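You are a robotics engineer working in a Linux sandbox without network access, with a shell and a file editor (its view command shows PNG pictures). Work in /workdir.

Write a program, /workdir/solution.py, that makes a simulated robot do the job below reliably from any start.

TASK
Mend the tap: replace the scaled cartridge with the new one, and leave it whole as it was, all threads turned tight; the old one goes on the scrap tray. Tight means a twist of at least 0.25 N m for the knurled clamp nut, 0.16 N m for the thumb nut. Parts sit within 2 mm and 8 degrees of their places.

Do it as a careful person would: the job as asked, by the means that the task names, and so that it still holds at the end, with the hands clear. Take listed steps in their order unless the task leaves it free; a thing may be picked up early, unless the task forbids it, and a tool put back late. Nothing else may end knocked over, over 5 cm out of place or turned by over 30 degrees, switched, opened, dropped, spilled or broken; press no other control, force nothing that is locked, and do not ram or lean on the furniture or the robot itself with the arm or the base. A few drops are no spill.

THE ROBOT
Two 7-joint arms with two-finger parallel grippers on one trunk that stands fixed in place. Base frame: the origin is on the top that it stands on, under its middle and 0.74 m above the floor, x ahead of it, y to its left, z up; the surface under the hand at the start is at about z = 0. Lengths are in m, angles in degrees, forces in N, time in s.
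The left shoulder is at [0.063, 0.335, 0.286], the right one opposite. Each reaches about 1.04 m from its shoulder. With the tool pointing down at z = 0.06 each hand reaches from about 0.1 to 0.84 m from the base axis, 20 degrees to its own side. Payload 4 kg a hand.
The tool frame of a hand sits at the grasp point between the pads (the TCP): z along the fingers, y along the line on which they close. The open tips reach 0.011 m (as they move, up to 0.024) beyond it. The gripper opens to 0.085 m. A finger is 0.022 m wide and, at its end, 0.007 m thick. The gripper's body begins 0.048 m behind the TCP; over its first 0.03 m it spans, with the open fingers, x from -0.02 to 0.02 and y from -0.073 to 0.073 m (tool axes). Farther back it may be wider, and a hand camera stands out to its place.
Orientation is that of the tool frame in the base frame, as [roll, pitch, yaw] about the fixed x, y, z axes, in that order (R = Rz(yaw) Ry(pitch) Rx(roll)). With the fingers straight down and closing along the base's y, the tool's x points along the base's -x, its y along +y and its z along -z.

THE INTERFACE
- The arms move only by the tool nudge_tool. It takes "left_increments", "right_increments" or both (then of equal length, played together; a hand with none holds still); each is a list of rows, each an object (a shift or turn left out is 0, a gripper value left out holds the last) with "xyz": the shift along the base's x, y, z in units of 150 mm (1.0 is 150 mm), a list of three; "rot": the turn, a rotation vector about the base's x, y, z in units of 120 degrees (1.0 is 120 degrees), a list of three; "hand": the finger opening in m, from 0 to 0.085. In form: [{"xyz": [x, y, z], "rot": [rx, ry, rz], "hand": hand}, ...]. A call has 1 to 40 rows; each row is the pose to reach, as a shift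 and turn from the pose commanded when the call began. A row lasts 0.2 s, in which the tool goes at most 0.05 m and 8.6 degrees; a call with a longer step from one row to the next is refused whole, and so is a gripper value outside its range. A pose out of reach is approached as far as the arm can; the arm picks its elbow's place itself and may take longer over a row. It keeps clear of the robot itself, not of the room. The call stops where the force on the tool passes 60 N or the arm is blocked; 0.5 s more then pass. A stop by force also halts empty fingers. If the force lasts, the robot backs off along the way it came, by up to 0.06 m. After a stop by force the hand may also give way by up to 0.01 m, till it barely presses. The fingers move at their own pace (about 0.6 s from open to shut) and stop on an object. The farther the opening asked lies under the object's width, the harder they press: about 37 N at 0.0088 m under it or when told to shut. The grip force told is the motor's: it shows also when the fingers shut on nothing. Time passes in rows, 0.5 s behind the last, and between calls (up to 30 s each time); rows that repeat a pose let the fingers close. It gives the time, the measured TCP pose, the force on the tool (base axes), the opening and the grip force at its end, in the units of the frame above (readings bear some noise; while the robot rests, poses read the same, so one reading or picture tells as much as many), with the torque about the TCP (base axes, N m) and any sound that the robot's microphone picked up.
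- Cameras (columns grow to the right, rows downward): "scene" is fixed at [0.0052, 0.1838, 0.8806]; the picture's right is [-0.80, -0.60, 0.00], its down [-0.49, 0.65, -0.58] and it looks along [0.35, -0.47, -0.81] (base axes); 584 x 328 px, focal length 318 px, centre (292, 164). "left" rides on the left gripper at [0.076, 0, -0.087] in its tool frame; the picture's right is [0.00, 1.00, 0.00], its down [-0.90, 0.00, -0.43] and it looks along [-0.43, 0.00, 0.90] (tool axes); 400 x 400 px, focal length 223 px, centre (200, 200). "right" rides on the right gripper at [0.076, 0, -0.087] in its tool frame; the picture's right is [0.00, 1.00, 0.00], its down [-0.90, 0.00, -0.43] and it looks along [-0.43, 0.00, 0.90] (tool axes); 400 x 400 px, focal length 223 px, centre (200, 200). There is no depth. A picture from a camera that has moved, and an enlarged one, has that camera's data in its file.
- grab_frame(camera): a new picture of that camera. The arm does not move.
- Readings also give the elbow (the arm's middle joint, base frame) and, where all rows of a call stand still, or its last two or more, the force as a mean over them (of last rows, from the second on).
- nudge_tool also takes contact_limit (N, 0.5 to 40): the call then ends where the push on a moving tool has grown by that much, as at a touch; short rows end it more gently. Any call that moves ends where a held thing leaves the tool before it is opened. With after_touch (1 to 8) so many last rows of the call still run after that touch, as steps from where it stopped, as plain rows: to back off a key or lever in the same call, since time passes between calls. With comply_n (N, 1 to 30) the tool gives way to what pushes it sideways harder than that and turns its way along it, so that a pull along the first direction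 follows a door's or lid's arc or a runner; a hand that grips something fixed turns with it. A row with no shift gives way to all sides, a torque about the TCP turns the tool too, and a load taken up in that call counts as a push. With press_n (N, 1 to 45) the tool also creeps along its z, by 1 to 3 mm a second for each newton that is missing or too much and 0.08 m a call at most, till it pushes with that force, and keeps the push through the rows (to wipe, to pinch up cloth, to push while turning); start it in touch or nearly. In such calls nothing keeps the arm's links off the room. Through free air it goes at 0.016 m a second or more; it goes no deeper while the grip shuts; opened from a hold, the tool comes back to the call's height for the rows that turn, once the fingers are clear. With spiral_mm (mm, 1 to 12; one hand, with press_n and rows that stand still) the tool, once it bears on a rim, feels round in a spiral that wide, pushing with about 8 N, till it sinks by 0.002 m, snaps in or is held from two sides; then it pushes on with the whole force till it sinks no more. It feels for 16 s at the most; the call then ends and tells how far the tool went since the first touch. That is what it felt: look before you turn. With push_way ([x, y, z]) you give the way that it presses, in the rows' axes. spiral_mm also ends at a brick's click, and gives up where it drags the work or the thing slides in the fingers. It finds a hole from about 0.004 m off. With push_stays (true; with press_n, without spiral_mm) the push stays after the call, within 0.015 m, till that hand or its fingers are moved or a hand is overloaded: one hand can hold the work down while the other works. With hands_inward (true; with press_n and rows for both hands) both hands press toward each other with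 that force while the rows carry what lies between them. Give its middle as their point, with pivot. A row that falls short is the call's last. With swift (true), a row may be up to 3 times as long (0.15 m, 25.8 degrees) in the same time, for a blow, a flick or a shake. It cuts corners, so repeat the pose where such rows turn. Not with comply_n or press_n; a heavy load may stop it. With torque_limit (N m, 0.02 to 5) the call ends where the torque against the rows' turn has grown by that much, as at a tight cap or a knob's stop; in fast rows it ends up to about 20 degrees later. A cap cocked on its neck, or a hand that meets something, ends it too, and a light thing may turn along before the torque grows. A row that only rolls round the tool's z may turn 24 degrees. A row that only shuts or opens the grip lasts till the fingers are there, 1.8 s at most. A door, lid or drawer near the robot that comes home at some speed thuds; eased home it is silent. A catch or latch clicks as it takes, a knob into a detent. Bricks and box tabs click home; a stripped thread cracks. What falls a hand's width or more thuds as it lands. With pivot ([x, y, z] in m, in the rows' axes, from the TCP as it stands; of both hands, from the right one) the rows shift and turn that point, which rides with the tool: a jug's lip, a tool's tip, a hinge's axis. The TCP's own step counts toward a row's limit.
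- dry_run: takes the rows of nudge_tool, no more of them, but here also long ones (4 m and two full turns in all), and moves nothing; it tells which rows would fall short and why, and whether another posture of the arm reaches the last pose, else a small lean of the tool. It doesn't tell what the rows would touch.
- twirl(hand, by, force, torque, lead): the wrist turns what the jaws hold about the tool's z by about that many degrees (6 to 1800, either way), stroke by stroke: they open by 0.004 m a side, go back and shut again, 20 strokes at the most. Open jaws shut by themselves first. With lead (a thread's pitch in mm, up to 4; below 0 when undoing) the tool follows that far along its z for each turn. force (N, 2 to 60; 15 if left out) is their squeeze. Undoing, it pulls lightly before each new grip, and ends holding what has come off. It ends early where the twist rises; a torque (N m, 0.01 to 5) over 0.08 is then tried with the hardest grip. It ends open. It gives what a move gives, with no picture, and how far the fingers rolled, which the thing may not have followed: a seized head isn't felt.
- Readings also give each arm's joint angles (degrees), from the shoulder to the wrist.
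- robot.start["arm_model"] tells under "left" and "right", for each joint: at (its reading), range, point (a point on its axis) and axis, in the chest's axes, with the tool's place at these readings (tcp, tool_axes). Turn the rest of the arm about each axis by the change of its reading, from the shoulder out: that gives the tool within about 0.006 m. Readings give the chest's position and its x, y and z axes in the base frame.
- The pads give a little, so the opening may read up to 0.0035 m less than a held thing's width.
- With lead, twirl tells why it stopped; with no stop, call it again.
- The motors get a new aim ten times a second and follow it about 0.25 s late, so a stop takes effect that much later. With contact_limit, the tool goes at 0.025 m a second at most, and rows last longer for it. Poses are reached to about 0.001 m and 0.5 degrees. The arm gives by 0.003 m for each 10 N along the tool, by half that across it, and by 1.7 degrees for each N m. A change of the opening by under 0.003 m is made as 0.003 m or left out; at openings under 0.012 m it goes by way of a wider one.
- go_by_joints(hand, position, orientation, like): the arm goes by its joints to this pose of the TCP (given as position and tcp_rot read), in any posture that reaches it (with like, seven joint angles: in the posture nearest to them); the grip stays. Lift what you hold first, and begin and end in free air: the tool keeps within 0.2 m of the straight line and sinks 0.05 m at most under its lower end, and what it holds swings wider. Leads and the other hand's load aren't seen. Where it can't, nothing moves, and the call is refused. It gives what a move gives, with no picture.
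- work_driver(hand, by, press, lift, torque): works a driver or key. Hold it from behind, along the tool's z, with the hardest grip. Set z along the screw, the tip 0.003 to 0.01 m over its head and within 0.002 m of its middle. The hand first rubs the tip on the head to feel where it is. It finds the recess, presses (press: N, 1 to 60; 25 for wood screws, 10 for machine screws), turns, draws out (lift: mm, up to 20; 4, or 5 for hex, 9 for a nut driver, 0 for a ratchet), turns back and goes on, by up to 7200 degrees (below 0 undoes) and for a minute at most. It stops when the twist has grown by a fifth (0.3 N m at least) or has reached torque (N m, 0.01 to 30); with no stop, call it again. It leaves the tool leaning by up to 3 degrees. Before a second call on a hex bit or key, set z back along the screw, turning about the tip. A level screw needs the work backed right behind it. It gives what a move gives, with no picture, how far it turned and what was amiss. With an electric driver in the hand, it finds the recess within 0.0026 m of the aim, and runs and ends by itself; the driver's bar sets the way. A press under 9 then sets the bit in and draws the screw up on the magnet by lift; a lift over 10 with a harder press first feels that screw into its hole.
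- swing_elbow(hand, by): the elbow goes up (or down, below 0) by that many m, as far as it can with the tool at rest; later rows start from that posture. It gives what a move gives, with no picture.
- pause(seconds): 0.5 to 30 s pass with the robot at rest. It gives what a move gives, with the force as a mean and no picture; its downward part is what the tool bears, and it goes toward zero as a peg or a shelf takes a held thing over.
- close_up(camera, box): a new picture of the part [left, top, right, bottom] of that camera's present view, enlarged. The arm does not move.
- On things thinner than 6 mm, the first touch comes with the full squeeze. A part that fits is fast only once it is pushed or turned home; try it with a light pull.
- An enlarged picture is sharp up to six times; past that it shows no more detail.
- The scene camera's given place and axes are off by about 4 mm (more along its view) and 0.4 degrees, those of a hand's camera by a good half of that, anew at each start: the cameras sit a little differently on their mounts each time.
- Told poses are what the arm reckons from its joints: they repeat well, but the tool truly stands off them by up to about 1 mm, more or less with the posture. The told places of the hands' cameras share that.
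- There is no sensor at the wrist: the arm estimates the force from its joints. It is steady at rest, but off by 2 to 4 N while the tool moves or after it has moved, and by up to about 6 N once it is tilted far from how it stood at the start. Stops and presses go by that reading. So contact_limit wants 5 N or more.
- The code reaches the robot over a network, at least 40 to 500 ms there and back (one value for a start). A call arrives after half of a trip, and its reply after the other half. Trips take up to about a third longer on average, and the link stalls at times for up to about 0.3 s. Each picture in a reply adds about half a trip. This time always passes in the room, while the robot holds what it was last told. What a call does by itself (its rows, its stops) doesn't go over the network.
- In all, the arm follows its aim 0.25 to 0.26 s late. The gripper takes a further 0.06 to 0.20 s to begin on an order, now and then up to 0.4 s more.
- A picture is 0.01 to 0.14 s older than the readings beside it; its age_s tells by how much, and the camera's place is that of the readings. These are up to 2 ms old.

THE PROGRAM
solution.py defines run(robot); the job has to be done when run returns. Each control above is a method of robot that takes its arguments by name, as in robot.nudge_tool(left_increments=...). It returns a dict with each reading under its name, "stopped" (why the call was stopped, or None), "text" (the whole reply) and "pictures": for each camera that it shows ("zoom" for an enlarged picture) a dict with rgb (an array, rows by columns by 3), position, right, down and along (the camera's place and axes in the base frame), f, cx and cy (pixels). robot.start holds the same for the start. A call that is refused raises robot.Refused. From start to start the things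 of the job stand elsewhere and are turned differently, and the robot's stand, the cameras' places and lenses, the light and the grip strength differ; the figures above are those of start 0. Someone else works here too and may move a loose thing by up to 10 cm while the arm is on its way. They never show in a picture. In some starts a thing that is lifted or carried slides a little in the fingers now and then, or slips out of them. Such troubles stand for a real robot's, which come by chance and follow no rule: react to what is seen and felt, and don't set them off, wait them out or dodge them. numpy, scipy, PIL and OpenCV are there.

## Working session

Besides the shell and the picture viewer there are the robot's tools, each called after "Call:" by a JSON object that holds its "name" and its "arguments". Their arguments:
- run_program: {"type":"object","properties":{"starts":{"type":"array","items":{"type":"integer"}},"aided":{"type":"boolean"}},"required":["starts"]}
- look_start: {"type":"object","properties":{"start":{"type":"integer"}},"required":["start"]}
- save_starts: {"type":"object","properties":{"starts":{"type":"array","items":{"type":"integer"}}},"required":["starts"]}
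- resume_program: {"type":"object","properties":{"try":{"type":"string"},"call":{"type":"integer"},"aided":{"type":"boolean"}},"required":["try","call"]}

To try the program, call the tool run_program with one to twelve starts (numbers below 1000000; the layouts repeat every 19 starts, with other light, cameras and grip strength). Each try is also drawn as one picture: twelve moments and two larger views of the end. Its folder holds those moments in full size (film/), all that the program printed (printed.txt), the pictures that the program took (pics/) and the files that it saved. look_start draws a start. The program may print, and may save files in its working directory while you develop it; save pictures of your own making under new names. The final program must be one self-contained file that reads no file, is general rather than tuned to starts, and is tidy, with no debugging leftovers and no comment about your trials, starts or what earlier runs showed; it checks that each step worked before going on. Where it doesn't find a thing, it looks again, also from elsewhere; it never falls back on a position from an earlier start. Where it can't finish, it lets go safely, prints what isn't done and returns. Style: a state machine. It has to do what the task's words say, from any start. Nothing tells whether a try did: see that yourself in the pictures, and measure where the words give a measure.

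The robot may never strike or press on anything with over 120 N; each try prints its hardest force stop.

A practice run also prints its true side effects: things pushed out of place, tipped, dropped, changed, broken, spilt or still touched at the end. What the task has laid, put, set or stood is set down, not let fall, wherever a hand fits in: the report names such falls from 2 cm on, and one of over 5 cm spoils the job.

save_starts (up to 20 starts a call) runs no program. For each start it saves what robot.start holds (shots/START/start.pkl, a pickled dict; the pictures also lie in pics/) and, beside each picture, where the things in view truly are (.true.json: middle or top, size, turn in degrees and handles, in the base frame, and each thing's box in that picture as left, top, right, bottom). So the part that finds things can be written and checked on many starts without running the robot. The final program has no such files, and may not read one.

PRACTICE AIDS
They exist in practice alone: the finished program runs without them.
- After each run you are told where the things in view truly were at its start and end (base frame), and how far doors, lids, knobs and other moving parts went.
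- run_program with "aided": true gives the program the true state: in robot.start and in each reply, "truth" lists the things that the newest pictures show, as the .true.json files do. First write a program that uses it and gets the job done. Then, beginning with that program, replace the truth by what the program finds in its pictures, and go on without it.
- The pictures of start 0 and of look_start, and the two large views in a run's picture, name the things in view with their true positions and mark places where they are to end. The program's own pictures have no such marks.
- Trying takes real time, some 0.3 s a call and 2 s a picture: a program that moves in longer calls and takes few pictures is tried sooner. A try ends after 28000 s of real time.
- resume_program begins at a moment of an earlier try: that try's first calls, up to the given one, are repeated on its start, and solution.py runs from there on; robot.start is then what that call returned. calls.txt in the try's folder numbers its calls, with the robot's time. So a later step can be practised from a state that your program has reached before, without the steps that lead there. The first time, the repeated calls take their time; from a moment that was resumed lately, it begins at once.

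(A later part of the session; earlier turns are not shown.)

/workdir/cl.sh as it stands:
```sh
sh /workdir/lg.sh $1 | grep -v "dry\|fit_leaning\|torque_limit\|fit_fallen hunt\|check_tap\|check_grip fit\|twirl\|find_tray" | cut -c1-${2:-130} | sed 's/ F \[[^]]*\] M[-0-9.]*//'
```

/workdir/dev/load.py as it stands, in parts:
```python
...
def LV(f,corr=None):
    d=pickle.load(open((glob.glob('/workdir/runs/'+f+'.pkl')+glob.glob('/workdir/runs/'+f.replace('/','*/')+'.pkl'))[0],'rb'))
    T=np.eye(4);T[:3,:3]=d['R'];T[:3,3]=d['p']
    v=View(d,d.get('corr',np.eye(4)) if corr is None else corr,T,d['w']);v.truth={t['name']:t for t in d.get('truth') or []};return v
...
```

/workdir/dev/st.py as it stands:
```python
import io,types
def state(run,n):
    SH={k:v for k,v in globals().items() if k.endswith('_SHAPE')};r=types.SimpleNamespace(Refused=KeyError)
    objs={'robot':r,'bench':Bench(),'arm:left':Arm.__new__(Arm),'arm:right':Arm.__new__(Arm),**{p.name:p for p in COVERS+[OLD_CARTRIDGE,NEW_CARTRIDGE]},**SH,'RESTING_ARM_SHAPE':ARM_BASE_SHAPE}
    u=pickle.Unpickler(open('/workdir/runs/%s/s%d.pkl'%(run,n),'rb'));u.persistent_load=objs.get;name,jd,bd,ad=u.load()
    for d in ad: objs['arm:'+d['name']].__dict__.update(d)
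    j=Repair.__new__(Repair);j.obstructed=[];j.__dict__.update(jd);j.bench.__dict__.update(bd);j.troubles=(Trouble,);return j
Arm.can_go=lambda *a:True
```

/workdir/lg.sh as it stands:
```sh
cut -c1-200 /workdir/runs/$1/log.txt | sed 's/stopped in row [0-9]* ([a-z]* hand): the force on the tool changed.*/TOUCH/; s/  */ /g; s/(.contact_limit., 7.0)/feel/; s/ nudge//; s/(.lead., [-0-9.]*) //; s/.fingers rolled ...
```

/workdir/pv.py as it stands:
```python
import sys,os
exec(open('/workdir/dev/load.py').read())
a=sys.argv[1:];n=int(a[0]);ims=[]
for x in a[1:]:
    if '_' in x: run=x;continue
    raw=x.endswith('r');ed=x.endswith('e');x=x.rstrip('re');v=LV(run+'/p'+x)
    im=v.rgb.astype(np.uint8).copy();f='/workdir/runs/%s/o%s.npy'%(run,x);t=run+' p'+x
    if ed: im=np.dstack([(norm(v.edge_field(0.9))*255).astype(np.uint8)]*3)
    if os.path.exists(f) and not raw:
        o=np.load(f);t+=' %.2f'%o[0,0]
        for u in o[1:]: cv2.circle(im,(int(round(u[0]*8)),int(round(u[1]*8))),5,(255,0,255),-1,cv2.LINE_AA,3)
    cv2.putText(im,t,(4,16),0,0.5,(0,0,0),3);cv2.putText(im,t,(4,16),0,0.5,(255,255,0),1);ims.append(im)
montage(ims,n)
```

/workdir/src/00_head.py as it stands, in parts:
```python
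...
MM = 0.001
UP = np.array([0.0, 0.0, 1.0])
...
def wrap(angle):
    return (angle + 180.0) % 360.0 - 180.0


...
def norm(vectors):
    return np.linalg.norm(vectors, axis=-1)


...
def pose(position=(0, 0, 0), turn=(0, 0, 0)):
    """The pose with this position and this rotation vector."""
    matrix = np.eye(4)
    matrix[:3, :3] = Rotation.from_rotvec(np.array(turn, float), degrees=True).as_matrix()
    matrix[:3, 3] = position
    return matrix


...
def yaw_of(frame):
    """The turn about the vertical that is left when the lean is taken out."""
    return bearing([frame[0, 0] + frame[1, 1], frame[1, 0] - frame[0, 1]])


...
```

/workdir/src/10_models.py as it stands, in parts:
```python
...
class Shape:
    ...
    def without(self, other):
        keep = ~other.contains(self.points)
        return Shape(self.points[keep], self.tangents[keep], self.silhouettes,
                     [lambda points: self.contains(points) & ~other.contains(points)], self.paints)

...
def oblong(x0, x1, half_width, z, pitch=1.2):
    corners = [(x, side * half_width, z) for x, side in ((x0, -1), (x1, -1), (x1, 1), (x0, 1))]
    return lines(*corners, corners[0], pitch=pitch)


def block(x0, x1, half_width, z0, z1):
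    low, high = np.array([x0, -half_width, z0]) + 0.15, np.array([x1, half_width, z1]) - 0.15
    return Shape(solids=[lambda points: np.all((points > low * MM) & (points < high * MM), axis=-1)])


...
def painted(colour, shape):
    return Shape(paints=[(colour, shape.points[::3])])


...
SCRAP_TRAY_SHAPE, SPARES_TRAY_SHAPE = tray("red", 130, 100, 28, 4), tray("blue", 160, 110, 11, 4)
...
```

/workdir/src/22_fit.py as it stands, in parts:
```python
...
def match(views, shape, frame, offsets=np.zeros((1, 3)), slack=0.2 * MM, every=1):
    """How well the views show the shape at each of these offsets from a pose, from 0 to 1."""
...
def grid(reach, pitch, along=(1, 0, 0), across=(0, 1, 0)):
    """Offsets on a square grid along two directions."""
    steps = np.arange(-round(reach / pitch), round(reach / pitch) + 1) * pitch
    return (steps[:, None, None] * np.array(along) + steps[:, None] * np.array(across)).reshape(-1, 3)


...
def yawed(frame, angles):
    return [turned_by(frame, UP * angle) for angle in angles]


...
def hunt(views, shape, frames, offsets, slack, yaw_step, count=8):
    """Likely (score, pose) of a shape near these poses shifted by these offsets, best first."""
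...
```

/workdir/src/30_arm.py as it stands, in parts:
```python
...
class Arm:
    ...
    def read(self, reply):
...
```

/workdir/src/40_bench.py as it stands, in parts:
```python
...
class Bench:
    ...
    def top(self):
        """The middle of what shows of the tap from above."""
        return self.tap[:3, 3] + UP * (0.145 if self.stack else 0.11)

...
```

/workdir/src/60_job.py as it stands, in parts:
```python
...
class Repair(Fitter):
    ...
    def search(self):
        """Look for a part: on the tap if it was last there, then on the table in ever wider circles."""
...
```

Call:
{"name": "run_program", "arguments": {"starts": [207,208,209,210,211,212,213,214,215,216,217,218]}}

```text
start 207: the program ran to its end; ended at 1002 s after 511 calls; force stops 0; side effects: none; picture: runs/042_start207/film.png
truly, at the start (base frame, m): new cartridge middle [0.183, 0.069, 0.036], turned -82.0 degrees; tap lever middle [0.17, -0.09, 0.149], turned -90.0 degrees; dome cover middle [0.208, -0.09, 0.12], turned -90.0 degrees; thumb nut middle [0.208, -0.09, 0.159], turned -90.0 degrees; scrap tray middle [0.202, -0.311, 0.014], turned -81.0 degrees; mixer tap leaflet middle [0.495, -0.153, 0.133], turned -88.0 degrees; yellow whale t-shirt middle [0.504, -0.497, 0.033], its own corners (two of the hem, then the upper outer ends) [[0.592, -0.462, 0.013], [0.51, -0.457, 0.002], [0.427, -0.429, 0.004], [0.539, -0.589, 0.001]], the middle of its top edge [0.423, -0.535, 0.006], 21% lying open; spare mixer tap middle [0.19, -0.09, 0.058], turned -90.0 degrees
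truly, at the end (base frame, m): tap lever middle [0.171, -0.09, 0.149], turned -89.0 degrees; dome cover middle [0.209, -0.09, 0.12], turned 88.0 degrees; thumb nut middle [0.209, -0.09, 0.159], turned 55.0 degrees; scaled cartridge middle [0.203, -0.315, 0.036], turned 125.0 degrees; scrap tray middle [0.202, -0.311, 0.014], turned -81.0 degrees
The tap is mended.

start 208: the program ran to its end; ended at 972 s after 500 calls; force stops 0; side effects: none; picture: runs/042_start208/film.png
truly, at the start (base frame, m): new cartridge middle [0.271, 0.014, 0.036], turned -99.0 degrees; tap lever middle [0.271, -0.14, 0.149], turned -90.0 degrees; dome cover middle [0.308, -0.14, 0.12], turned -90.0 degrees; thumb nut middle [0.308, -0.14, 0.159], turned -90.0 degrees; scrap tray middle [0.214, -0.397, 0.014], turned 178.0 degrees; mixer tap leaflet middle [0.61, -0.122, 0.133], turned -94.0 degrees; spare mixer tap middle [0.291, -0.14, 0.058], turned -90.0 degrees; yellow whale t-shirt middle [0.604, -0.547, 0.033], its own corners (two of the hem, then the upper outer ends) [[0.693, -0.511, 0.013], [0.61, -0.507, 0.002], [0.527, -0.479, 0.004], [0.64, -0.639, 0.001]], the middle of its top edge [0.523, -0.585, 0.006], 21% lying open; blue spares tray middle [0.276, 0.034, 0.006], turned -99.0 degrees
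truly, at the end (base frame, m): tap lever middle [0.272, -0.138, 0.149], turned -92.0 degrees; dome cover middle [0.309, -0.138, 0.12], turned 82.0 degrees; thumb nut middle [0.309, -0.138, 0.159], turned 167.0 degrees; scaled cartridge middle [0.214, -0.399, 0.036], turned -124.0 degrees; scrap tray middle [0.214, -0.397, 0.014], turned 178.0 degrees
The tap is mended.

start 209: the program ran to its end; ended at 1238 s after 553 calls; force stops 0; side effects: none; picture: runs/042_start209/film.png
truly, at the start (base frame, m): new cartridge middle [0.266, 0.008, 0.036], turned -88.0 degrees; tap lever middle [0.27, -0.14, 0.149], turned -90.0 degrees; dome cover middle [0.308, -0.14, 0.12], turned -90.0 degrees; thumb nut middle [0.308, -0.14, 0.159], turned -90.0 degrees; scrap tray middle [0.248, -0.362, 0.014], turned -21.0 degrees; mixer tap leaflet middle [0.561, -0.24, 0.133], turned -91.0 degrees; spare mixer tap middle [0.29, -0.14, 0.058], turned -90.0 degrees; blue spares tray middle [0.267, 0.028, 0.006], turned -88.0 degrees; folded blue t-shirt middle [0.594, 0.244, 0.03], turned 91.0 degrees; folded grey t-shirt middle [0.598, 0.251, 0.01], turned 89.0 degrees
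truly, at the end (base frame, m): tap lever middle [0.272, -0.139, 0.149], turned -90.0 degrees; dome cover middle [0.309, -0.139, 0.12], turned 92.0 degrees; thumb nut middle [0.309, -0.139, 0.159], turned 180.0 degrees; scaled cartridge middle [0.23, -0.338, 0.036], turned -123.0 degrees; scrap tray middle [0.248, -0.362, 0.014], turned -21.0 degrees
#322 fetch (clamp nut): it slipped out of the fingers
#475 fetch (thumb nut): the fingers did not close on it
The tap is mended.

start 210: the program ran to its end; ended at 1106 s after 491 calls; force stops 0; side effects: none; picture: runs/042_start210/film.png
truly, at the start (base frame, m): new cartridge middle [0.171, 0.06, 0.036], turned -93.0 degrees; tap lever middle [0.17, -0.09, 0.149], turned -90.0 degrees; dome cover middle [0.208, -0.09, 0.12], turned -90.0 degrees; thumb nut middle [0.208, -0.09, 0.159], turned -90.0 degrees; scrap tray middle [0.185, -0.251, 0.014], turned 84.0 degrees; mixer tap leaflet middle [0.475, -0.115, 0.133], turned -103.0 degrees; yellow whale t-shirt middle [0.504, -0.497, 0.033], its own corners (two of the hem, then the upper outer ends) [[0.592, -0.462, 0.013], [0.51, -0.457, 0.002], [0.427, -0.429, 0.004], [0.539, -0.589, 0.001]], the middle of its top edge [0.423, -0.535, 0.006], 21% lying open; folded blue t-shirt middle [0.494, 0.294, 0.03], turned 91.0 degrees; spare mixer tap middle [0.19, -0.09, 0.058], turned -90.0 degrees; folded grey t-shirt middle [0.498, 0.301, 0.01], turned 89.0 degrees
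truly, at the end (base frame, m): tap lever middle [0.172, -0.087, 0.149], turned -92.0 degrees; dome cover middle [0.209, -0.089, 0.12], turned 82.0 degrees; thumb nut middle [0.209, -0.089, 0.159], turned 174.0 degrees; scaled cartridge middle [0.186, -0.25, 0.036], turned 146.0 degrees; scrap tray middle [0.185, -0.251, 0.014], turned 84.0 degrees
The tap is mended.

start 211: the program ran to its end; ended at 1100 s after 518 calls; force stops 0; side effects: none; picture: runs/042_start211/film.png
truly, at the start (base frame, m): new cartridge middle [0.419, 0.3, 0.036], turned -136.0 degrees; tap lever middle [0.304, 0.205, 0.149], turned -135.0 degrees; dome cover middle [0.331, 0.178, 0.12], turned -135.0 degrees; thumb nut middle [0.331, 0.178, 0.159], turned -135.0 degrees; scrap tray middle [0.161, 0.115, 0.014], turned -86.0 degrees; mixer tap leaflet middle [0.499, -0.013, 0.133], turned -136.0 degrees; spare mixer tap middle [0.319, 0.191, 0.058], turned -135.0 degrees; blue spares tray middle [0.434, 0.313, 0.006], turned -136.0 degrees
truly, at the end (base frame, m): new cartridge middle [0.33, 0.179, 0.128], turned -136.0 degrees; tap lever middle [0.306, 0.205, 0.149], turned -137.0 degrees; dome cover middle [0.331, 0.178, 0.12], turned 140.0 degrees; thumb nut middle [0.331, 0.178, 0.159], turned 178.0 degrees; scaled cartridge middle [0.163, 0.114, 0.036], turned 41.0 degrees; scrap tray middle [0.161, 0.115, 0.014], turned -86.0 degrees
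#445 fetch (thumb nut): it is not where it was
The tap is mended.

start 212: the program ran to its end; ended at 1041 s after 523 calls; force stops 0; side effects: none; picture: runs/042_start212/film.png
truly, at the start (base frame, m): new cartridge middle [0.241, 0.363, 0.036], turned -87.0 degrees; tap lever middle [0.22, 0.21, 0.149], turned -90.0 degrees; dome cover middle [0.258, 0.21, 0.12], turned -90.0 degrees; thumb nut middle [0.258, 0.21, 0.159], turned -90.0 degrees; scrap tray middle [0.164, -0.004, 0.014], turned 171.0 degrees; mixer tap leaflet middle [0.512, 0.212, 0.133], turned -85.0 degrees; spare mixer tap middle [0.24, 0.21, 0.058], turned -90.0 degrees; folded blue t-shirt middle [0.544, 0.594, 0.03], turned 91.0 degrees; blue spares tray middle [0.242, 0.383, 0.006], turned -87.0 degrees; yellow whale t-shirt middle [0.554, -0.197, 0.033], its own corners (two of the hem, then the upper outer ends) [[0.642, -0.162, 0.013], [0.56, -0.157, 0.002], [0.477, -0.129, 0.004], [0.589, -0.289, 0.001]], the middle of its top edge [0.473, -0.235, 0.006], 21% lying open; folded grey t-shirt middle [0.548, 0.601, 0.01], turned 89.0 degrees
truly, at the end (base frame, m): new cartridge middle [0.258, 0.208, 0.128], turned -91.0 degrees; tap lever middle [0.222, 0.208, 0.149], turned -91.0 degrees; dome cover middle [0.26, 0.208, 0.12], turned 160.0 degrees; thumb nut middle [0.26, 0.208, 0.159], turned 171.0 degrees; scaled cartridge middle [0.16, -0.005, 0.036], turned 131.0 degrees; scrap tray middle [0.159, -0.004, 0.014], turned 172.0 degrees
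#315 set_on (clamp nut): it slipped out of the fingers
The tap is mended.

start 213: the program ran to its end; ended at 950 s after 490 calls; force stops 0; side effects: none; picture: runs/042_start213/film.png
truly, at the start (base frame, m): new cartridge middle [0.237, 0.369, 0.036], turned -90.0 degrees; tap lever middle [0.22, 0.21, 0.149], turned -90.0 degrees; dome cover middle [0.258, 0.21, 0.12], turned -90.0 degrees; thumb nut middle [0.258, 0.21, 0.159], turned -90.0 degrees; scrap tray middle [0.182, 0.011, 0.014], turned -161.0 degrees; mixer tap leaflet middle [0.563, 0.219, 0.133], turned -84.0 degrees; spare mixer tap middle [0.24, 0.21, 0.058], turned -90.0 degrees; folded blue t-shirt middle [0.543, 0.594, 0.03], turned 91.0 degrees; blue spares tray middle [0.238, 0.389, 0.006], turned -90.0 degrees; yellow whale t-shirt middle [0.554, -0.197, 0.033], its own corners (two of the hem, then the upper outer ends) [[0.643, -0.162, 0.013], [0.56, -0.157, 0.002], [0.477, -0.129, 0.004], [0.59, -0.289, 0.001]], the middle of its top edge [0.473, -0.235, 0.006], 21% lying open
truly, at the end (base frame, m): new cartridge middle [0.257, 0.209, 0.128], turned -91.0 degrees; tap lever middle [0.221, 0.21, 0.149], turned -91.0 degrees; dome cover middle [0.259, 0.209, 0.12], turned 158.0 degrees; thumb nut middle [0.259, 0.209, 0.159], turned 178.0 degrees; scaled cartridge middle [0.182, 0.009, 0.036], turned 150.0 degrees; scrap tray middle [0.182, 0.011, 0.014], turned -161.0 degrees; blue spares tray middle [0.238, 0.389, 0.006], turned -90.0 degrees
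The tap is mended.

start 214: the program ran to its end; ended at 967 s after 506 calls; force stops 0; side effects: none; picture: runs/042_start214/film.png
truly, at the start (base frame, m): new cartridge middle [0.218, 0.07, 0.036], turned -90.0 degrees; tap lever middle [0.221, -0.09, 0.149], turned -90.0 degrees; dome cover middle [0.258, -0.09, 0.12], turned -90.0 degrees; thumb nut middle [0.258, -0.09, 0.159], turned -90.0 degrees; scrap tray middle [0.257, -0.253, 0.014], turned -152.0 degrees; mixer tap leaflet middle [0.505, -0.158, 0.133], turned -91.0 degrees; folded blue t-shirt middle [0.544, 0.294, 0.03], turned 91.0 degrees; folded grey t-shirt middle [0.548, 0.302, 0.01], turned 89.0 degrees; spare mixer tap middle [0.241, -0.09, 0.058], turned -90.0 degrees
truly, at the end (base frame, m): tap lever middle [0.22, -0.088, 0.149], turned -91.0 degrees; dome cover middle [0.257, -0.088, 0.12], turned -47.0 degrees; thumb nut middle [0.257, -0.088, 0.159], turned 58.0 degrees; scaled cartridge middle [0.257, -0.26, 0.036], turned 44.0 degrees; scrap tray middle [0.257, -0.253, 0.014], turned -152.0 degrees
The tap is mended.

start 215: the program ran to its end; ended at 1005 s after 507 calls; force stops 0; side effects: none; picture: runs/042_start215/film.png
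truly, at the start (base frame, m): new cartridge middle [0.244, -0.027, 0.036], turned -96.0 degrees; tap lever middle [0.22, -0.19, 0.149], turned -90.0 degrees; dome cover middle [0.258, -0.19, 0.12], turned -90.0 degrees; thumb nut middle [0.258, -0.19, 0.159], turned -90.0 degrees; scrap tray middle [0.213, -0.444, 0.014], turned 9.0 degrees; mixer tap leaflet middle [0.502, -0.239, 0.133], turned -81.0 degrees; folded blue t-shirt middle [0.544, 0.194, 0.03], turned 91.0 degrees; folded grey t-shirt middle [0.548, 0.201, 0.01], turned 89.0 degrees; spare mixer tap middle [0.24, -0.19, 0.058], turned -90.0 degrees; blue spares tray middle [0.248, -0.007, 0.006], turned -96.0 degrees; yellow whale t-shirt middle [0.554, -0.597, 0.033], its own corners (two of the hem, then the upper outer ends) [[0.642, -0.562, 0.013], [0.56, -0.557, 0.002], [0.477, -0.529, 0.004], [0.589, -0.689, 0.001]], the middle of its top edge [0.473, -0.635, 0.006], 21% lying open
truly, at the end (base frame, m): tap lever middle [0.221, -0.189, 0.149], turned -92.0 degrees; dome cover middle [0.258, -0.19, 0.12], turned 85.0 degrees; thumb nut middle [0.258, -0.19, 0.159], turned -2.0 degrees; scaled cartridge middle [0.212, -0.427, 0.036], turned -118.0 degrees; scrap tray middle [0.213, -0.445, 0.014], turned 9.0 degrees
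The tap is mended.

start 216: the program ran to its end; ended at 1108 s after 505 calls; force stops 0; side effects: none; picture: runs/042_start216/film.png
truly, at the start (base frame, m): new cartridge middle [0.232, 0.368, 0.036], turned -98.0 degrees; tap lever middle [0.22, 0.21, 0.149], turned -90.0 degrees; dome cover middle [0.258, 0.21, 0.12], turned -90.0 degrees; thumb nut middle [0.258, 0.21, 0.159], turned -90.0 degrees; scrap tray middle [0.187, -0.004, 0.014], turned 171.0 degrees; mixer tap leaflet middle [0.565, 0.18, 0.133], turned -87.0 degrees; spare mixer tap middle [0.24, 0.21, 0.058], turned -90.0 degrees; folded blue t-shirt middle [0.544, 0.594, 0.03], turned 91.0 degrees; yellow whale t-shirt middle [0.554, -0.197, 0.033], its own corners (two of the hem, then the upper outer ends) [[0.642, -0.162, 0.013], [0.56, -0.157, 0.002], [0.477, -0.129, 0.004], [0.589, -0.289, 0.001]], the middle of its top edge [0.473, -0.235, 0.006], 21% lying open; folded grey t-shirt middle [0.548, 0.601, 0.01], turned 89.0 degrees; blue spares tray middle [0.237, 0.388, 0.006], turned -98.0 degrees
truly, at the end (base frame, m): new cartridge middle [0.257, 0.208, 0.128], turned -91.0 degrees; tap lever middle [0.222, 0.209, 0.149], turned -91.0 degrees; dome cover middle [0.259, 0.208, 0.12], turned 168.0 degrees; thumb nut middle [0.259, 0.208, 0.159], turned 171.0 degrees; scaled cartridge middle [0.189, 0.014, 0.036], turned 68.0 degrees; scrap tray middle [0.187, -0.004, 0.014], turned 171.0 degrees; blue spares tray middle [0.237, 0.388, 0.006], turned -98.0 degrees
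The tap is mended.

start 217: the program ran to its end; ended at 1068 s after 496 calls; force stops 0; side effects: none; picture: runs/042_start217/film.png
truly, at the start (base frame, m): new cartridge middle [0.183, 0.017, 0.036], turned -92.0 degrees; tap lever middle [0.17, -0.14, 0.149], turned -90.0 degrees; dome cover middle [0.208, -0.14, 0.12], turned -90.0 degrees; thumb nut middle [0.208, -0.14, 0.159], turned -90.0 degrees; scrap tray middle [0.193, -0.36, 0.014], turned 72.0 degrees; mixer tap leaflet middle [0.491, -0.192, 0.133], turned -96.0 degrees; yellow whale t-shirt middle [0.504, -0.547, 0.033], its own corners (two of the hem, then the upper outer ends) [[0.592, -0.512, 0.013], [0.51, -0.507, 0.002], [0.427, -0.479, 0.004], [0.539, -0.639, 0.001]], the middle of its top edge [0.423, -0.585, 0.006], 21% lying open; spare mixer tap middle [0.19, -0.14, 0.058], turned -90.0 degrees
truly, at the end (base frame, m): tap lever middle [0.171, -0.14, 0.149], turned -91.0 degrees; dome cover middle [0.209, -0.14, 0.12], turned -173.0 degrees; thumb nut middle [0.209, -0.14, 0.159], turned 171.0 degrees; scaled cartridge middle [0.203, -0.343, 0.036], turned 25.0 degrees; scrap tray middle [0.193, -0.36, 0.014], turned 72.0 degrees
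The tap is mended.

start 218: the program ran to its end; ended at 1076 s after 516 calls; force stops 0; side effects: none; picture: runs/042_start218/film.png
truly, at the start (base frame, m): new cartridge middle [0.247, 0.058, 0.036], turned -87.0 degrees; tap lever middle [0.221, -0.09, 0.149], turned -90.0 degrees; dome cover middle [0.258, -0.09, 0.12], turned -90.0 degrees; thumb nut middle [0.258, -0.09, 0.159], turned -90.0 degrees; scrap tray middle [0.199, -0.277, 0.014], turned 126.0 degrees; mixer tap leaflet middle [0.565, -0.096, 0.133], turned -91.0 degrees; spare mixer tap middle [0.241, -0.09, 0.058], turned -90.0 degrees; yellow whale t-shirt middle [0.554, -0.497, 0.033], its own corners (two of the hem, then the upper outer ends) [[0.643, -0.462, 0.013], [0.56, -0.457, 0.002], [0.477, -0.429, 0.004], [0.59, -0.589, 0.001]], the middle of its top edge [0.473, -0.535, 0.006], 21% lying open
truly, at the end (base frame, m): tap lever middle [0.221, -0.088, 0.149], turned -92.0 degrees; dome cover middle [0.258, -0.089, 0.12], turned 88.0 degrees; thumb nut middle [0.258, -0.089, 0.159], turned 72.0 degrees; scaled cartridge middle [0.202, -0.279, 0.036], turned 126.0 degrees; scrap tray middle [0.199, -0.277, 0.014], turned 126.0 degrees
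The tap is mended.
```

```bash
cd /workdir && cat dev/tw.py; python dev/tw.py 042 | cut -c1-220; sh cl.sh 042_start209 140 | sed -n '/#30[0-9] .*fetch clamp\|#31[0-9] .*fetch clamp/,/fasten clamp/p;/fetch thumb/,/set_on thumb/p'
```

```text
import glob,re,sys,collections
msgs=collections.Counter()
for f in sorted(sum((glob.glob('/workdir/runs/%s/log.txt'%p) for p in sys.argv[1:]),[])):
    o='';st=None
    for l in open(f):
        if l.startswith('=='):
            st=l.split()[3]
            if st=='fasten' and 'nut' in l: o+=' | '+l.split()[4][0]+':'
        if st!='fasten': continue
        if 'twirl' in l:
            m=re.search(r"w[\d.]+ +(.*?) *\{'fingers rolled': ([-\d.]+)",l);msgs[m[1][:70]]+=1
            o+=' %d%s'%(float(m[2]),'!' if m[1] else '')
        if 'torque_limit' in l:
            m=re.search(r'stopped in row (\d+)',l);o+='[%s]'%(m[1] if m else '-')
    print(f.split('/')[-2],o)
print(msgs)
Counter()
== #308 t626 fetch clamp nut
 check_place fit p[47] 0.68 [380.9 -15.5 0.1] y41.6 l0.3 0.2s
 #320 l feel [380.7 -15.2 26.2] w56.3 
 #321 l [380.9 -15.3 26.7] w39.7 
 #322 l [381. -15.5 66.7] w11.5 stopped in row 3 (left hand): the held thing left the tool; the comman 
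!! TROUBLE it slipped out of the fingers
== #322 t648 recover clamp nut
== #324 t651 search clamp nut
 look_round hunt p[48] 0.65 [381. -17.7 0. ] y1.7 l0.0 1.1s
 fit_fallen fit p[49, 50] 0.71 [380.8 -18. 0.1] y6.3 l0.0 0.2s
== #333 t666 fetch clamp nut
 check_place fit p[51] 0.69 [380.8 -18. 0.1] y10.3 l0.0 0.1s
 #343 l feel [380.7 -18.5 26.7] w56.0 
 #344 l [380.8 -18.6 27.1] w39.7 
== #345 t688 set_on clamp nut
 grip [ 0.34 0. 27.04] pitch 0.0 spin -21.7 -> [ 0.37 -0.1 26.87] pitch 0.2 spin -21.7 None
 #358 l feel [ 308.5 -138.2 139.2] w39.7 TOUCH
== #360 t712 fasten clamp nut
== #464 t970 fetch thumb nut
 check_place fit p[69] 0.46 [415.2 39.4 0. ] y-45.1 l0.1 0.1s
 #474 l feel [415.2 39.8 26.7] w40.3 
 #475 l [415.1 39.9 26.7] w0.0 
!! TROUBLE the fingers did not close on it
== #475 t985 recover thumb nut
== #477 t990 search thumb nut
 look_round hunt p[70] 0.57 [410.7 111.1 0. ] y-3.5 l0.0 0.6s
 fit_fallen fit p[71, 72] 0.60 [410.7 111.1 -0.4] y-6.3 l0.0 0.1s
== #486 t1004 fetch thumb nut
 check_place fit p[73] 0.44 [410.5 110.8 -0.4] y-2.3 l0.0 0.1s
 #496 l feel [411.4 110.8 27. ] w39.7 
 #497 l [410.6 110.7 26.7] w25.0 
== #498 t1021 set_on thumb nut
```

```bash
cd /workdir && sh lg.sh 042_start212 | grep "find_tray\|^== " | cut -c1-100 | head -50; sh cl.sh 042_start212 140 | sed -n '/set_on clamp/,/fasten clamp/p'
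```

```text
== #0 t0 find_tap 
== #16 t28 calibrate 
== #34 t48 chart 
 find_tray hunt p[11, 12, 13] 0.36 [242.9 378.9 0. ] y93.3 l0.0 2.1s
 find_tray hunt p[11, 12, 13] 0.49 [165.5 -5.1 0. ] y-9.3 l0.0 1.8s
== #43 t57 search new cartridge
== #52 t75 take_off thumb nut
== #99 t206 put_down thumb nut
== #110 t220 take_off lever
== #122 t236 put_down lever
== #133 t250 take_off dome cover
== #157 t290 put_down dome cover
== #168 t304 take_off clamp nut
== #213 t412 put_down clamp nut
== #224 t426 take_off scaled cartridge
== #250 t467 put_down scaled cartridge
 find_tray hunt p[36] 0.33 [160.5 -7.9 0. ] y-9.1 l0.0 0.3s
== #266 t484 fetch new cartridge
== #278 t496 set_on new cartridge
== #294 t515 fasten new cartridge
== #300 t523 fetch clamp nut
== #312 t536 set_on clamp nut
== #315 t539 recover clamp nut
== #316 t540 search clamp nut
== #325 t552 fetch clamp nut
== #337 t568 set_on clamp nut
== #352 t587 fasten clamp nut
== #371 t700 fetch dome cover
== #385 t714 set_on dome cover
== #402 t736 fasten dome cover
== #417 t758 fetch lever
== #431 t772 set_on lever
== #447 t806 fasten lever
== #453 t813 fetch thumb nut
== #466 t827 set_on thumb nut
== #481 t842 fasten thumb nut
== #513 t1025 inspect 
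 find_tray hunt p[73] 0.33 [158.7 13.6 0. ] y82.2 l0.0 0.2s
== #312 t536 set_on clamp nut
 #315 r [337.6 4.4 148.5] w0.0 stopped in row 12 (right hand): the held thing left the tool; the comm 
!! TROUBLE it slipped out of the fingers
== #315 t539 recover clamp nut
== #316 t540 search clamp nut
 look_round hunt p[46] 0.59 [248.8 -12.4 0. ] y3.5 l0.0 1.0s
 fit_fallen fit p[47, 48] 0.60 [248.8 -12.7 -1. ] y0.0 l0.0 0.1s
== #325 t552 fetch clamp nut
 check_place fit p[49] 0.66 [248.9 -12.5 -1. ] y4.0 l0.0 0.1s
 #335 r feel [248.3 -12.5 25.5] w56.4 
 #336 r [248.3 -12.5 25.8] w39.2 
== #337 t568 set_on clamp nut
 grip [ 0.67 0. 26.79] pitch -0.2 spin 3.9 -> [ 0.9 0.26 26.02] pitch -0.0 spin 3.9 None
 #350 r feel [259.7 206.3 137.9] w39.2 TOUCH
== #352 t587 fasten clamp nut
```

```bash
cd /workdir && python dev/tw.py '042_*' | cut -c1-220; grep -h "find_tray" runs/042_*/log.txt | awk '{print}' | grep -v "11, 12" | sed 's/  */ /g' | cut -c17-70 | paste - - ; sh cl.sh 042_start212 140 | sed -n '/put_down thumb/,/fetch new/p' | grep -v "^ grip\|w[0-9.]* $"; python pv.py 3 042_start212 36 73 12
```

```text
042_start207  | c: 540 540 1![-] 1![4] | t: 540 540 380![4]
042_start208  | c: 540 507![7] | t: 540 540 370![4]
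042_start209  | c: 540 540 1![20] | t: 540 540 345![-] 2![4]
042_start210  | c: 540 504![-] 1![5] | t: 540 540 354![-] 1![7]
042_start211  | c: 540 540 1![19] | t: 540 540 364![4]
042_start212  | c: 540 504![8] | t: 540 540 350![-] 0![-] 1![4]
042_start213  | c: 540 505![5] | t: 540 540 350![28]
042_start214  | c: 540 504![4] | t: 540 540 355![3]
042_start215  | c: 540 540 1![7] | t: 540 540 423![13]
042_start216  | c: 540 540 1![25] | t: 540 540 360![-] 2![-] 1![9]
042_start217  | c: 540 540 1![12] | t: 540 540 370![-] 2![4]
042_start218  | c: 540 540 2![-] 1![24] | t: 540 540 354![-] 2![3]
Counter({'': 43, 'the twist at the wrist rose to the torque asked for': 35})
p[12, 13, 14] 0.31 [185.4 88.4 0. ] y98.6 l0.0 2.3s	p[12, 13, 14] 0.53 [ 204.1 -309.4 0. ] y99.0 l0.0 1.8s
p[37] 0.32 [ 201.5 -315.1 0. ] y101.8 l0.0 0.3s	p[70] 0.34 [ 199.5 -314.9 0. ] y99.2 l0.0 0.2s
p[13, 14, 15] 0.55 [278.6 32.1 0. ] y80.7 l0.0 2.1s	p[13, 14, 15] 0.49 [ 218.3 -393.9 0. ] y-1.9 l0.0 1.6s
p[38] 0.36 [ 215. -399. 0.] y-1.4 l0.0 0.3s	p[71] 0.29 [ 215. -397.8 0. ] y0.7 l0.0 0.3s
p[13, 14, 15] 0.55 [270.1 28. 0. ] y92.1 l0.0 2.1s	p[13, 14, 15] 0.60 [ 251.5 -360.6 0. ] y158.2 l0.0 1.5
p[38] 0.35 [ 248.4 -361.7 0. ] y158.6 l0.0 0.3s	p[79] 0.35 [ 250.2 -365.6 0. ] y158.8 l0.0 0.2s
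p[36] 0.45 [ 184.5 -251.5 0. ] y84.0 l0.0 0.3s	p[69] 0.42 [ 184.3 -251.4 0. ] y84.1 l0.0 0.2s
p[13, 14, 15] 0.28 [436.1 311.8 0. ] y43.6 l0.0 2.2s	p[13, 14, 15] 0.50 [163.2 111.6 0. ] y93.3 l0.0 1.9s
p[38] 0.49 [161.8 115.2 0. ] y94.1 l0.0 0.3s	p[75] 0.45 [161.6 115.2 0. ] y94.1 l0.0 0.2s
p[36] 0.33 [160.5 -7.9 0. ] y-9.1 l0.0 0.3s	p[73] 0.33 [158.7 13.6 0. ] y82.2 l0.0 0.2s
p[12, 13, 14] 0.31 [240.3 385.8 0. ] y90.4 l0.0 2.2s	p[12, 13, 14] 0.46 [188.1 9.7 0. ] y19.0 l0.0 1.5s
p[37] 0.39 [180.7 6.7 0. ] y19.4 l0.0 0.3s	p[70] 0.41 [186.3 9.2 0. ] y19.4 l0.0 0.2s
p[12, 13, 14] 0.46 [223.9 88.8 0. ] y89.8 l0.0 2.4s	p[12, 13, 14] 0.46 [ 259.4 -249.3 0. ] y27.4 l0.0 1.9s
p[37] 0.41 [ 255.6 -257.4 0. ] y27.8 l0.0 0.3s	p[70] 0.38 [ 255.7 -257.2 0. ] y27.6 l0.0 0.3s
p[36] 0.43 [ 216. -442.5 0. ] y9.3 l0.0 0.3s	p[69] 0.43 [ 216. -442.4 0. ] y9.5 l0.0 0.2s
p[36] 0.32 [187.3 13.9 0. ] y81.2 l0.0 0.3s	p[69] 0.30 [184.9 -0.9 0. ] y171.2 l0.0 0.2s
p[36] 0.34 [ 194.5 -362.8 0. ] y69.5 l0.0 0.3s	p[69] 0.33 [ 192.2 -359.1 0. ] y74.6 l0.0 0.2s
p[12, 13, 14] 0.38 [248.9 75.4 0. ] y93.0 l0.0 2.4s	p[12, 13, 14] 0.45 [ 200.1 -277. 0. ] y124.3 l0.0 1.9s
p[37] 0.36 [ 201. -279. 0.] y126.0 l0.0 0.3s	p[70] 0.37 [ 201.1 -278.9 0. ] y125.8 l0.0 0.2s
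== #99 t206 put_down thumb nut
 #105 r feel [329.8 48.6 26.5] w24.8 TOUCH
 check_place fit p[20] 0.50 [330.5 49.9 0. ] y-82.7 l0.1 0.1s
== #110 t220 take_off lever
== #122 t236 put_down lever
 #128 r feel [325. -45.2 29.3] w18.8 TOUCH
 check_place fit p[24] 0.54 [348.7 -19.1 3.4] y-131.5 l10.1 0.2s
== #133 t250 take_off dome cover
 #143 r feel [258.4 208.8 134.4] w47.2 TOUCH
 #147 l swing ('by', 0.15) [298.3 277.7 124.6] w85.3 [0.2389, 0.4647, 0.6419] 
 #149 l feel [268.5 226.2 45.4] w85.3 TOUCH
 #150 l ('press_n', 40) ('push_stays', True) [268.2 226.1 45. ] w85.5 [0.3141, 0.482, 0.585] 
 #151 r [258.5 208.8 154.9] w47.2 {'heard': 'pop'}
== #157 t290 put_down dome cover
 #163 r feel [270.1 80.3 32.7] w47.2 TOUCH
 check_place fit p[28] 0.57 [270.3 80.6 0.1] y45.1 l0.2 0.1s
== #168 t304 take_off clamp nut
== #213 t412 put_down clamp nut
 #219 r feel [ 378.5 -126.2 27. ] w40.0 TOUCH
 check_place fit p[32] 0.62 [ 380.8 -124.9 0. ] y-95.6 l0.1 0.1s
== #224 t426 take_off scaled cartridge
 #236 r feel [259.3 206.7 145.6] w24.8 TOUCH
 #240 l swing ('by', 0.15) [321.4 257.8 125.1] w85.3 [0.294, 0.3939, 0.6302] 
 #242 l feel [274.3 220.2 45.5] w85.3 TOUCH
 #243 l ('press_n', 40) ('push_stays', True) [274.2 220.2 45.3] w85.5 [0.3462, 0.3901, 0.5891] 
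== #250 t467 put_down scaled cartridge
 #261 r feel [160. -7.4 52.8] w24.4 TOUCH
 check_place fit p[38] 0.53 [160. -6.7 3.1] y40.5 l0.3 0.2s
== #266 t484 fetch new cartridge
```

View /workdir/v/a.png

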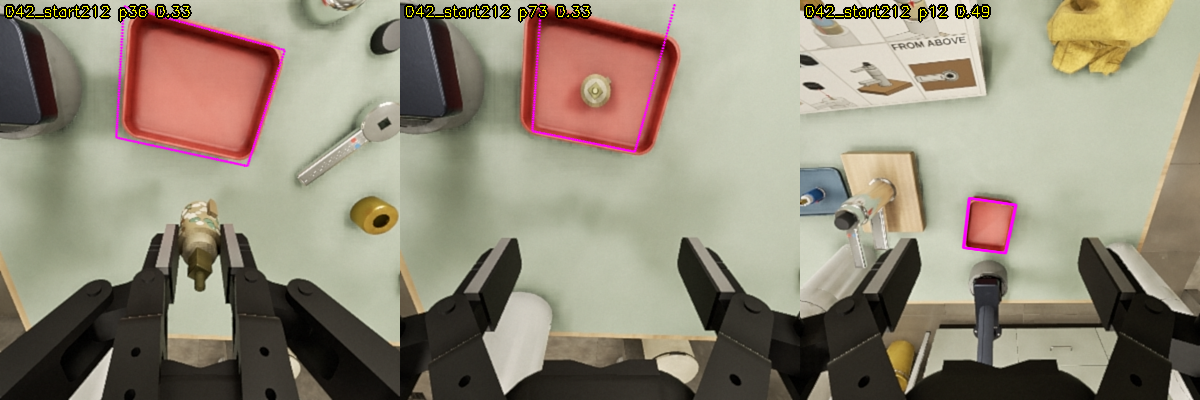

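```bash
cd /workdir && grep -ho "'heard': '[^']*'" runs/042_*/log.txt | sort | uniq -c; cat > /tmp/t.py <<'E'
exec(open('/workdir/dev/load.py').read())
C={207:(202,-311,-81,37,70),208:(214,-397,178,38,71),209:(248,-362,-21,38,79),210:(185,-251,84,36,69),211:(161,115,-86,38,75),213:(182,11,-161,37,70),214:(257,-253,-152,37,70),215:(213,-444,9,36,69),216:(187,-4,171,36,69),217:(193,-360,72,36,69),218:(199,-277,126,37,70)}
V=[(LV('042_start%d/p%d'%(k,n)),pose((c[0]*MM,c[1]*MM,0),UP*c[2])) for k,c in C.items() for n in c[3:]]
if __name__=='__main__':
  print('z\\inset',*['%4d'%i for i in range(-1,12)])
  for z in (0,2,4,6,24,26,27,28,29):
    print('%5d  '%z,*['%.2f'%np.mean([match([v],oblong(-65+i,65-i,50-i,z,2),T,slack=.5*MM)[0] for v,T in V]) for i in range(-1,12)])
E
python /tmp/t.py
```

```text
     12 'heard': 'pop'
     12 'heard': 'snap'
z\inset   -1    0    1    2    3    4    5    6    7    8    9   10   11Traceback (most recent call last):
  File "/tmp/t.py", line 7, in <module>
    print('%5d  '%z,*['%.2f'%np.mean([match([v],oblong(-65+i,65-i,50-i,z,2),T,slack=.5*MM)[0] for v,T in V]) for i in range(-1,12)])
                                      ~~~~~^^^^^^^^^^^^^^^^^^^^^^^^^^^^^^^^^^^^^^^^^^^^^^^
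  File "src", line 492, in match
  File "src", line 478, in seen_outline
  File "src", line 160, in outline
  File "src", line 154, in unhidden
    return umr_any(a, axis, dtype, out, keepdims)
numpy.exceptions.AxisError: axis 1 is out of bounds for array of dimension 0
```

```bash
cd /workdir && sed -i 's/oblong(-65+i,65-i,50-i,z,2),T/oblong(-65+i,65-i,50-i,z,2)+block(0,1,1,0,1),T/' /tmp/t.py && python /tmp/t.py
```

```text
z\inset   -1    0    1    2    3    4    5    6    7    8    9   10   11
    0   0.14 0.07 0.08 0.14 0.20 0.23 0.27 0.32 0.29 0.20 0.10 0.04 0.02
    2   0.20 0.09 0.06 0.11 0.18 0.23 0.25 0.30 0.32 0.24 0.13 0.05 0.02
    4   0.26 0.13 0.07 0.08 0.14 0.22 0.24 0.27 0.32 0.28 0.17 0.07 0.03
    6   0.32 0.18 0.09 0.07 0.10 0.19 0.24 0.26 0.31 0.32 0.21 0.10 0.04
   24   0.25 0.28 0.36 0.48 0.37 0.16 0.08 0.07 0.11 0.17 0.20 0.23 0.29
   26   0.21 0.27 0.31 0.44 0.46 0.25 0.10 0.06 0.09 0.14 0.19 0.21 0.26
   27   0.18 0.26 0.29 0.41 0.48 0.30 0.12 0.06 0.08 0.13 0.18 0.20 0.24
   28   0.14 0.24 0.28 0.37 0.49 0.36 0.14 0.06 0.08 0.12 0.17 0.20 0.23
   29   0.11 0.22 0.27 0.33 0.48 0.41 0.18 0.07 0.07 0.11 0.16 0.19 0.22
```

```bash
cd /workdir && cat > /tmp/t2.py <<'E'
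__name__='x';exec(open('/tmp/t.py').read())
V+= [(LV('042_start212/p%d'%n),pose((.160,-.004,0),UP*171)) for n in (36,73)]
def tr(colour,length,width,height,floor,ins,pi):
    x,y=length/2,width/2
    s=block(-x,x,y,-1,height).without(block(7-x,x-7,y-7,floor,99)).without(block(2-x,x-2,y-2,height-1,99))+painted(colour,oblong(pi-x,x-pi,y-pi,floor,3))
    for i,z in ins: s+=oblong(i-x,x-i,y-i,z,2)
    return s
for name,S in (('now',SCRAP_TRAY_SHAPE),('in3',tr('red',130,100,28,4,[(3,28)],20)),('0+3',tr('red',130,100,28,4,[(0,28),(3,28)],20)),('0+3+f',tr('red',130,100,28,4,[(0,28),(3,28),(7.2,4.2)],20))):
    R=[]
    for v,T in V:
        s,F=hunt([v],S,yawed(pose(T[:3,3]+(.003,.002,0)),range(0,180,12)),grid(.11,9*MM),6*MM,12)[0]
        R.append((s,norm((F-T)[:3,3])/MM,abs(wrap(2*(yaw_of(F)-yaw_of(T)))/2)))
    R=np.array(R);print(name,R.min(0).round(2),np.median(R,0).round(2),R.max(0).round(2),(R[:,2]>20).sum())
E
python /tmp/t2.py
```

```text
now [0.3  0.74 0.  ] [0.36 3.45 0.33] [ 0.49 17.95 89.8 ] 3
in3 [0.5  0.05 0.  ] [0.58 0.73 0.28] [0.62 4.56 1.22] 0
0+3 [0.39 0.08 0.01] [0.45 0.76 0.31] [ 0.58 10.6   1.36] 0
0+3+f [0.36 0.02 0.02] [0.45 0.83 0.29] [0.59 4.62 1.34] 0
```

```bash
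cd /workdir && cat > /tmp/t3.py <<'E'
exec(open('/workdir/dev/load.py').read()); exec(open('/workdir/dev/st.py').read())
import re,os
def tr(colour,length,width,height,floor,ins,pi=20):
    x,y=length/2,width/2
    s=block(-x,x,y,-1,height).without(block(7-x,x-7,y-7,floor,99))+painted(colour,oblong(pi-x,x-pi,y-pi,floor,3))
    for i in ins: s+=oblong(i-x,x-i,y-i,height,2)
    return s
for run in sorted(glob.glob('/workdir/runs/042_*'))+sorted(glob.glob('/workdir/runs/033_*'))[5:]:
    L=open(run+'/log.txt').read(); run=os.path.basename(run)
    j=state(run,int(re.search(r'== #(\d+) t\d+ chart',L)[1])); V=[LV(run+'/p%d'%n) for n in eval(re.search(r'find_tray hunt p(\[.*?\])',L)[1])]
    o=[]
    for a in (('red',130,100,28,4),('blue',160,110,11,4)):
        for ins in ([0],[3]):
            import functools
            spots=j.bench.top()*(1,1,0)+grid(.2,.2)
            s,F=hunt(V,tr(*a,ins),[f for p in spots for f in yawed(pose(p),range(0,180,12))],grid(.11,9*MM),6*MM,12)[0]
            o.append('%.2f %4.0f %4.0f %4.0f'%(s,*F[:2,3]/MM,yaw_of(F)%180))
    print(run,*o,sep=' | ',flush=True)
E
python /tmp/t3.py
```

```text
042_start207 | 0.53  204 -309   99 | 0.47  204 -312   99 | 0.31  185   88   99 | 0.32  189   90   98
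042_start208 | 0.49  218 -394  178 | 0.46  216 -397  179 | 0.55  279   32   81 | 0.57  282   32   81
042_start209 | 0.60  251 -361  158 | 0.51  250 -358  160 | 0.55  270   28   92 | 0.58  274   31   92
042_start210 | 0.61  187 -249   84 | 0.50  185 -251   83 | 0.31  177   79   88 | 0.32  181   75   87
042_start211 | 0.50  163  112   93 | 0.55  160  113   94 | 0.28  436  312   44 | 0.31  436  307   44
042_start212 | 0.49  166   -5  171 | 0.54  167   -6  170 | 0.36  243  379   93 | 0.41  247  381   92
042_start213 | 0.46  188   10   19 | 0.58  186   10   19 | 0.31  240  386   90 | 0.33  245  381   90
042_start214 | 0.46  259 -249   27 | 0.46  258 -253   27 | 0.46  224   89   90 | 0.50  228   91   90
042_start215 | 0.46  215 -443    9 | 0.45  213 -442   10 | 0.30  249   -8   83 | 0.32  254  -12   83
042_start216 | 0.49  189   -4  172 | 0.54  191   -5  171 | 0.55  239  386   83 | 0.58  242  381   83
042_start217 | 0.47  196 -361   69 | 0.49  195 -361   72 | 0.56  190   35   89 | 0.58  194   37   88
042_start218 | 0.45  200 -277  124 | 0.48  199 -278  125 | 0.38  249   75   93 | 0.43  253   77   93
033_start105 | 0.51  263 -283   92 | 0.48  261 -286   92 | 0.30  226   76   91 | 0.33  230   76   91
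033_start106 | 0.46  199 -445  144 | 0.55  200 -445  140 | 0.58  223  -13   90 | 0.63  226  -11   90
033_start107 | 0.47  207 -354  125 | 0.42  205 -357  127 | 0.39  191   39   97 | 0.40  195   41   97
033_start108 | 0.52  271 -301   65 | 0.54  267 -303   66 | 0.37  228   92   95 | 0.39  232   95   95
033_start109 | 0.56  209 -338   82 | 0.47  207 -338   85 | 0.44  223   91   90 | 0.46  227   94   90
033_start110 | 0.54  219 -330   41 | 0.57  218 -334   40 | 0.44  244   86   82 | 0.47  248   85   82
033_start111 | 0.49  206 -373  157 | 0.48  204 -372  161 | 0.28  180  -20   83 | 0.28  184  -19   83
```

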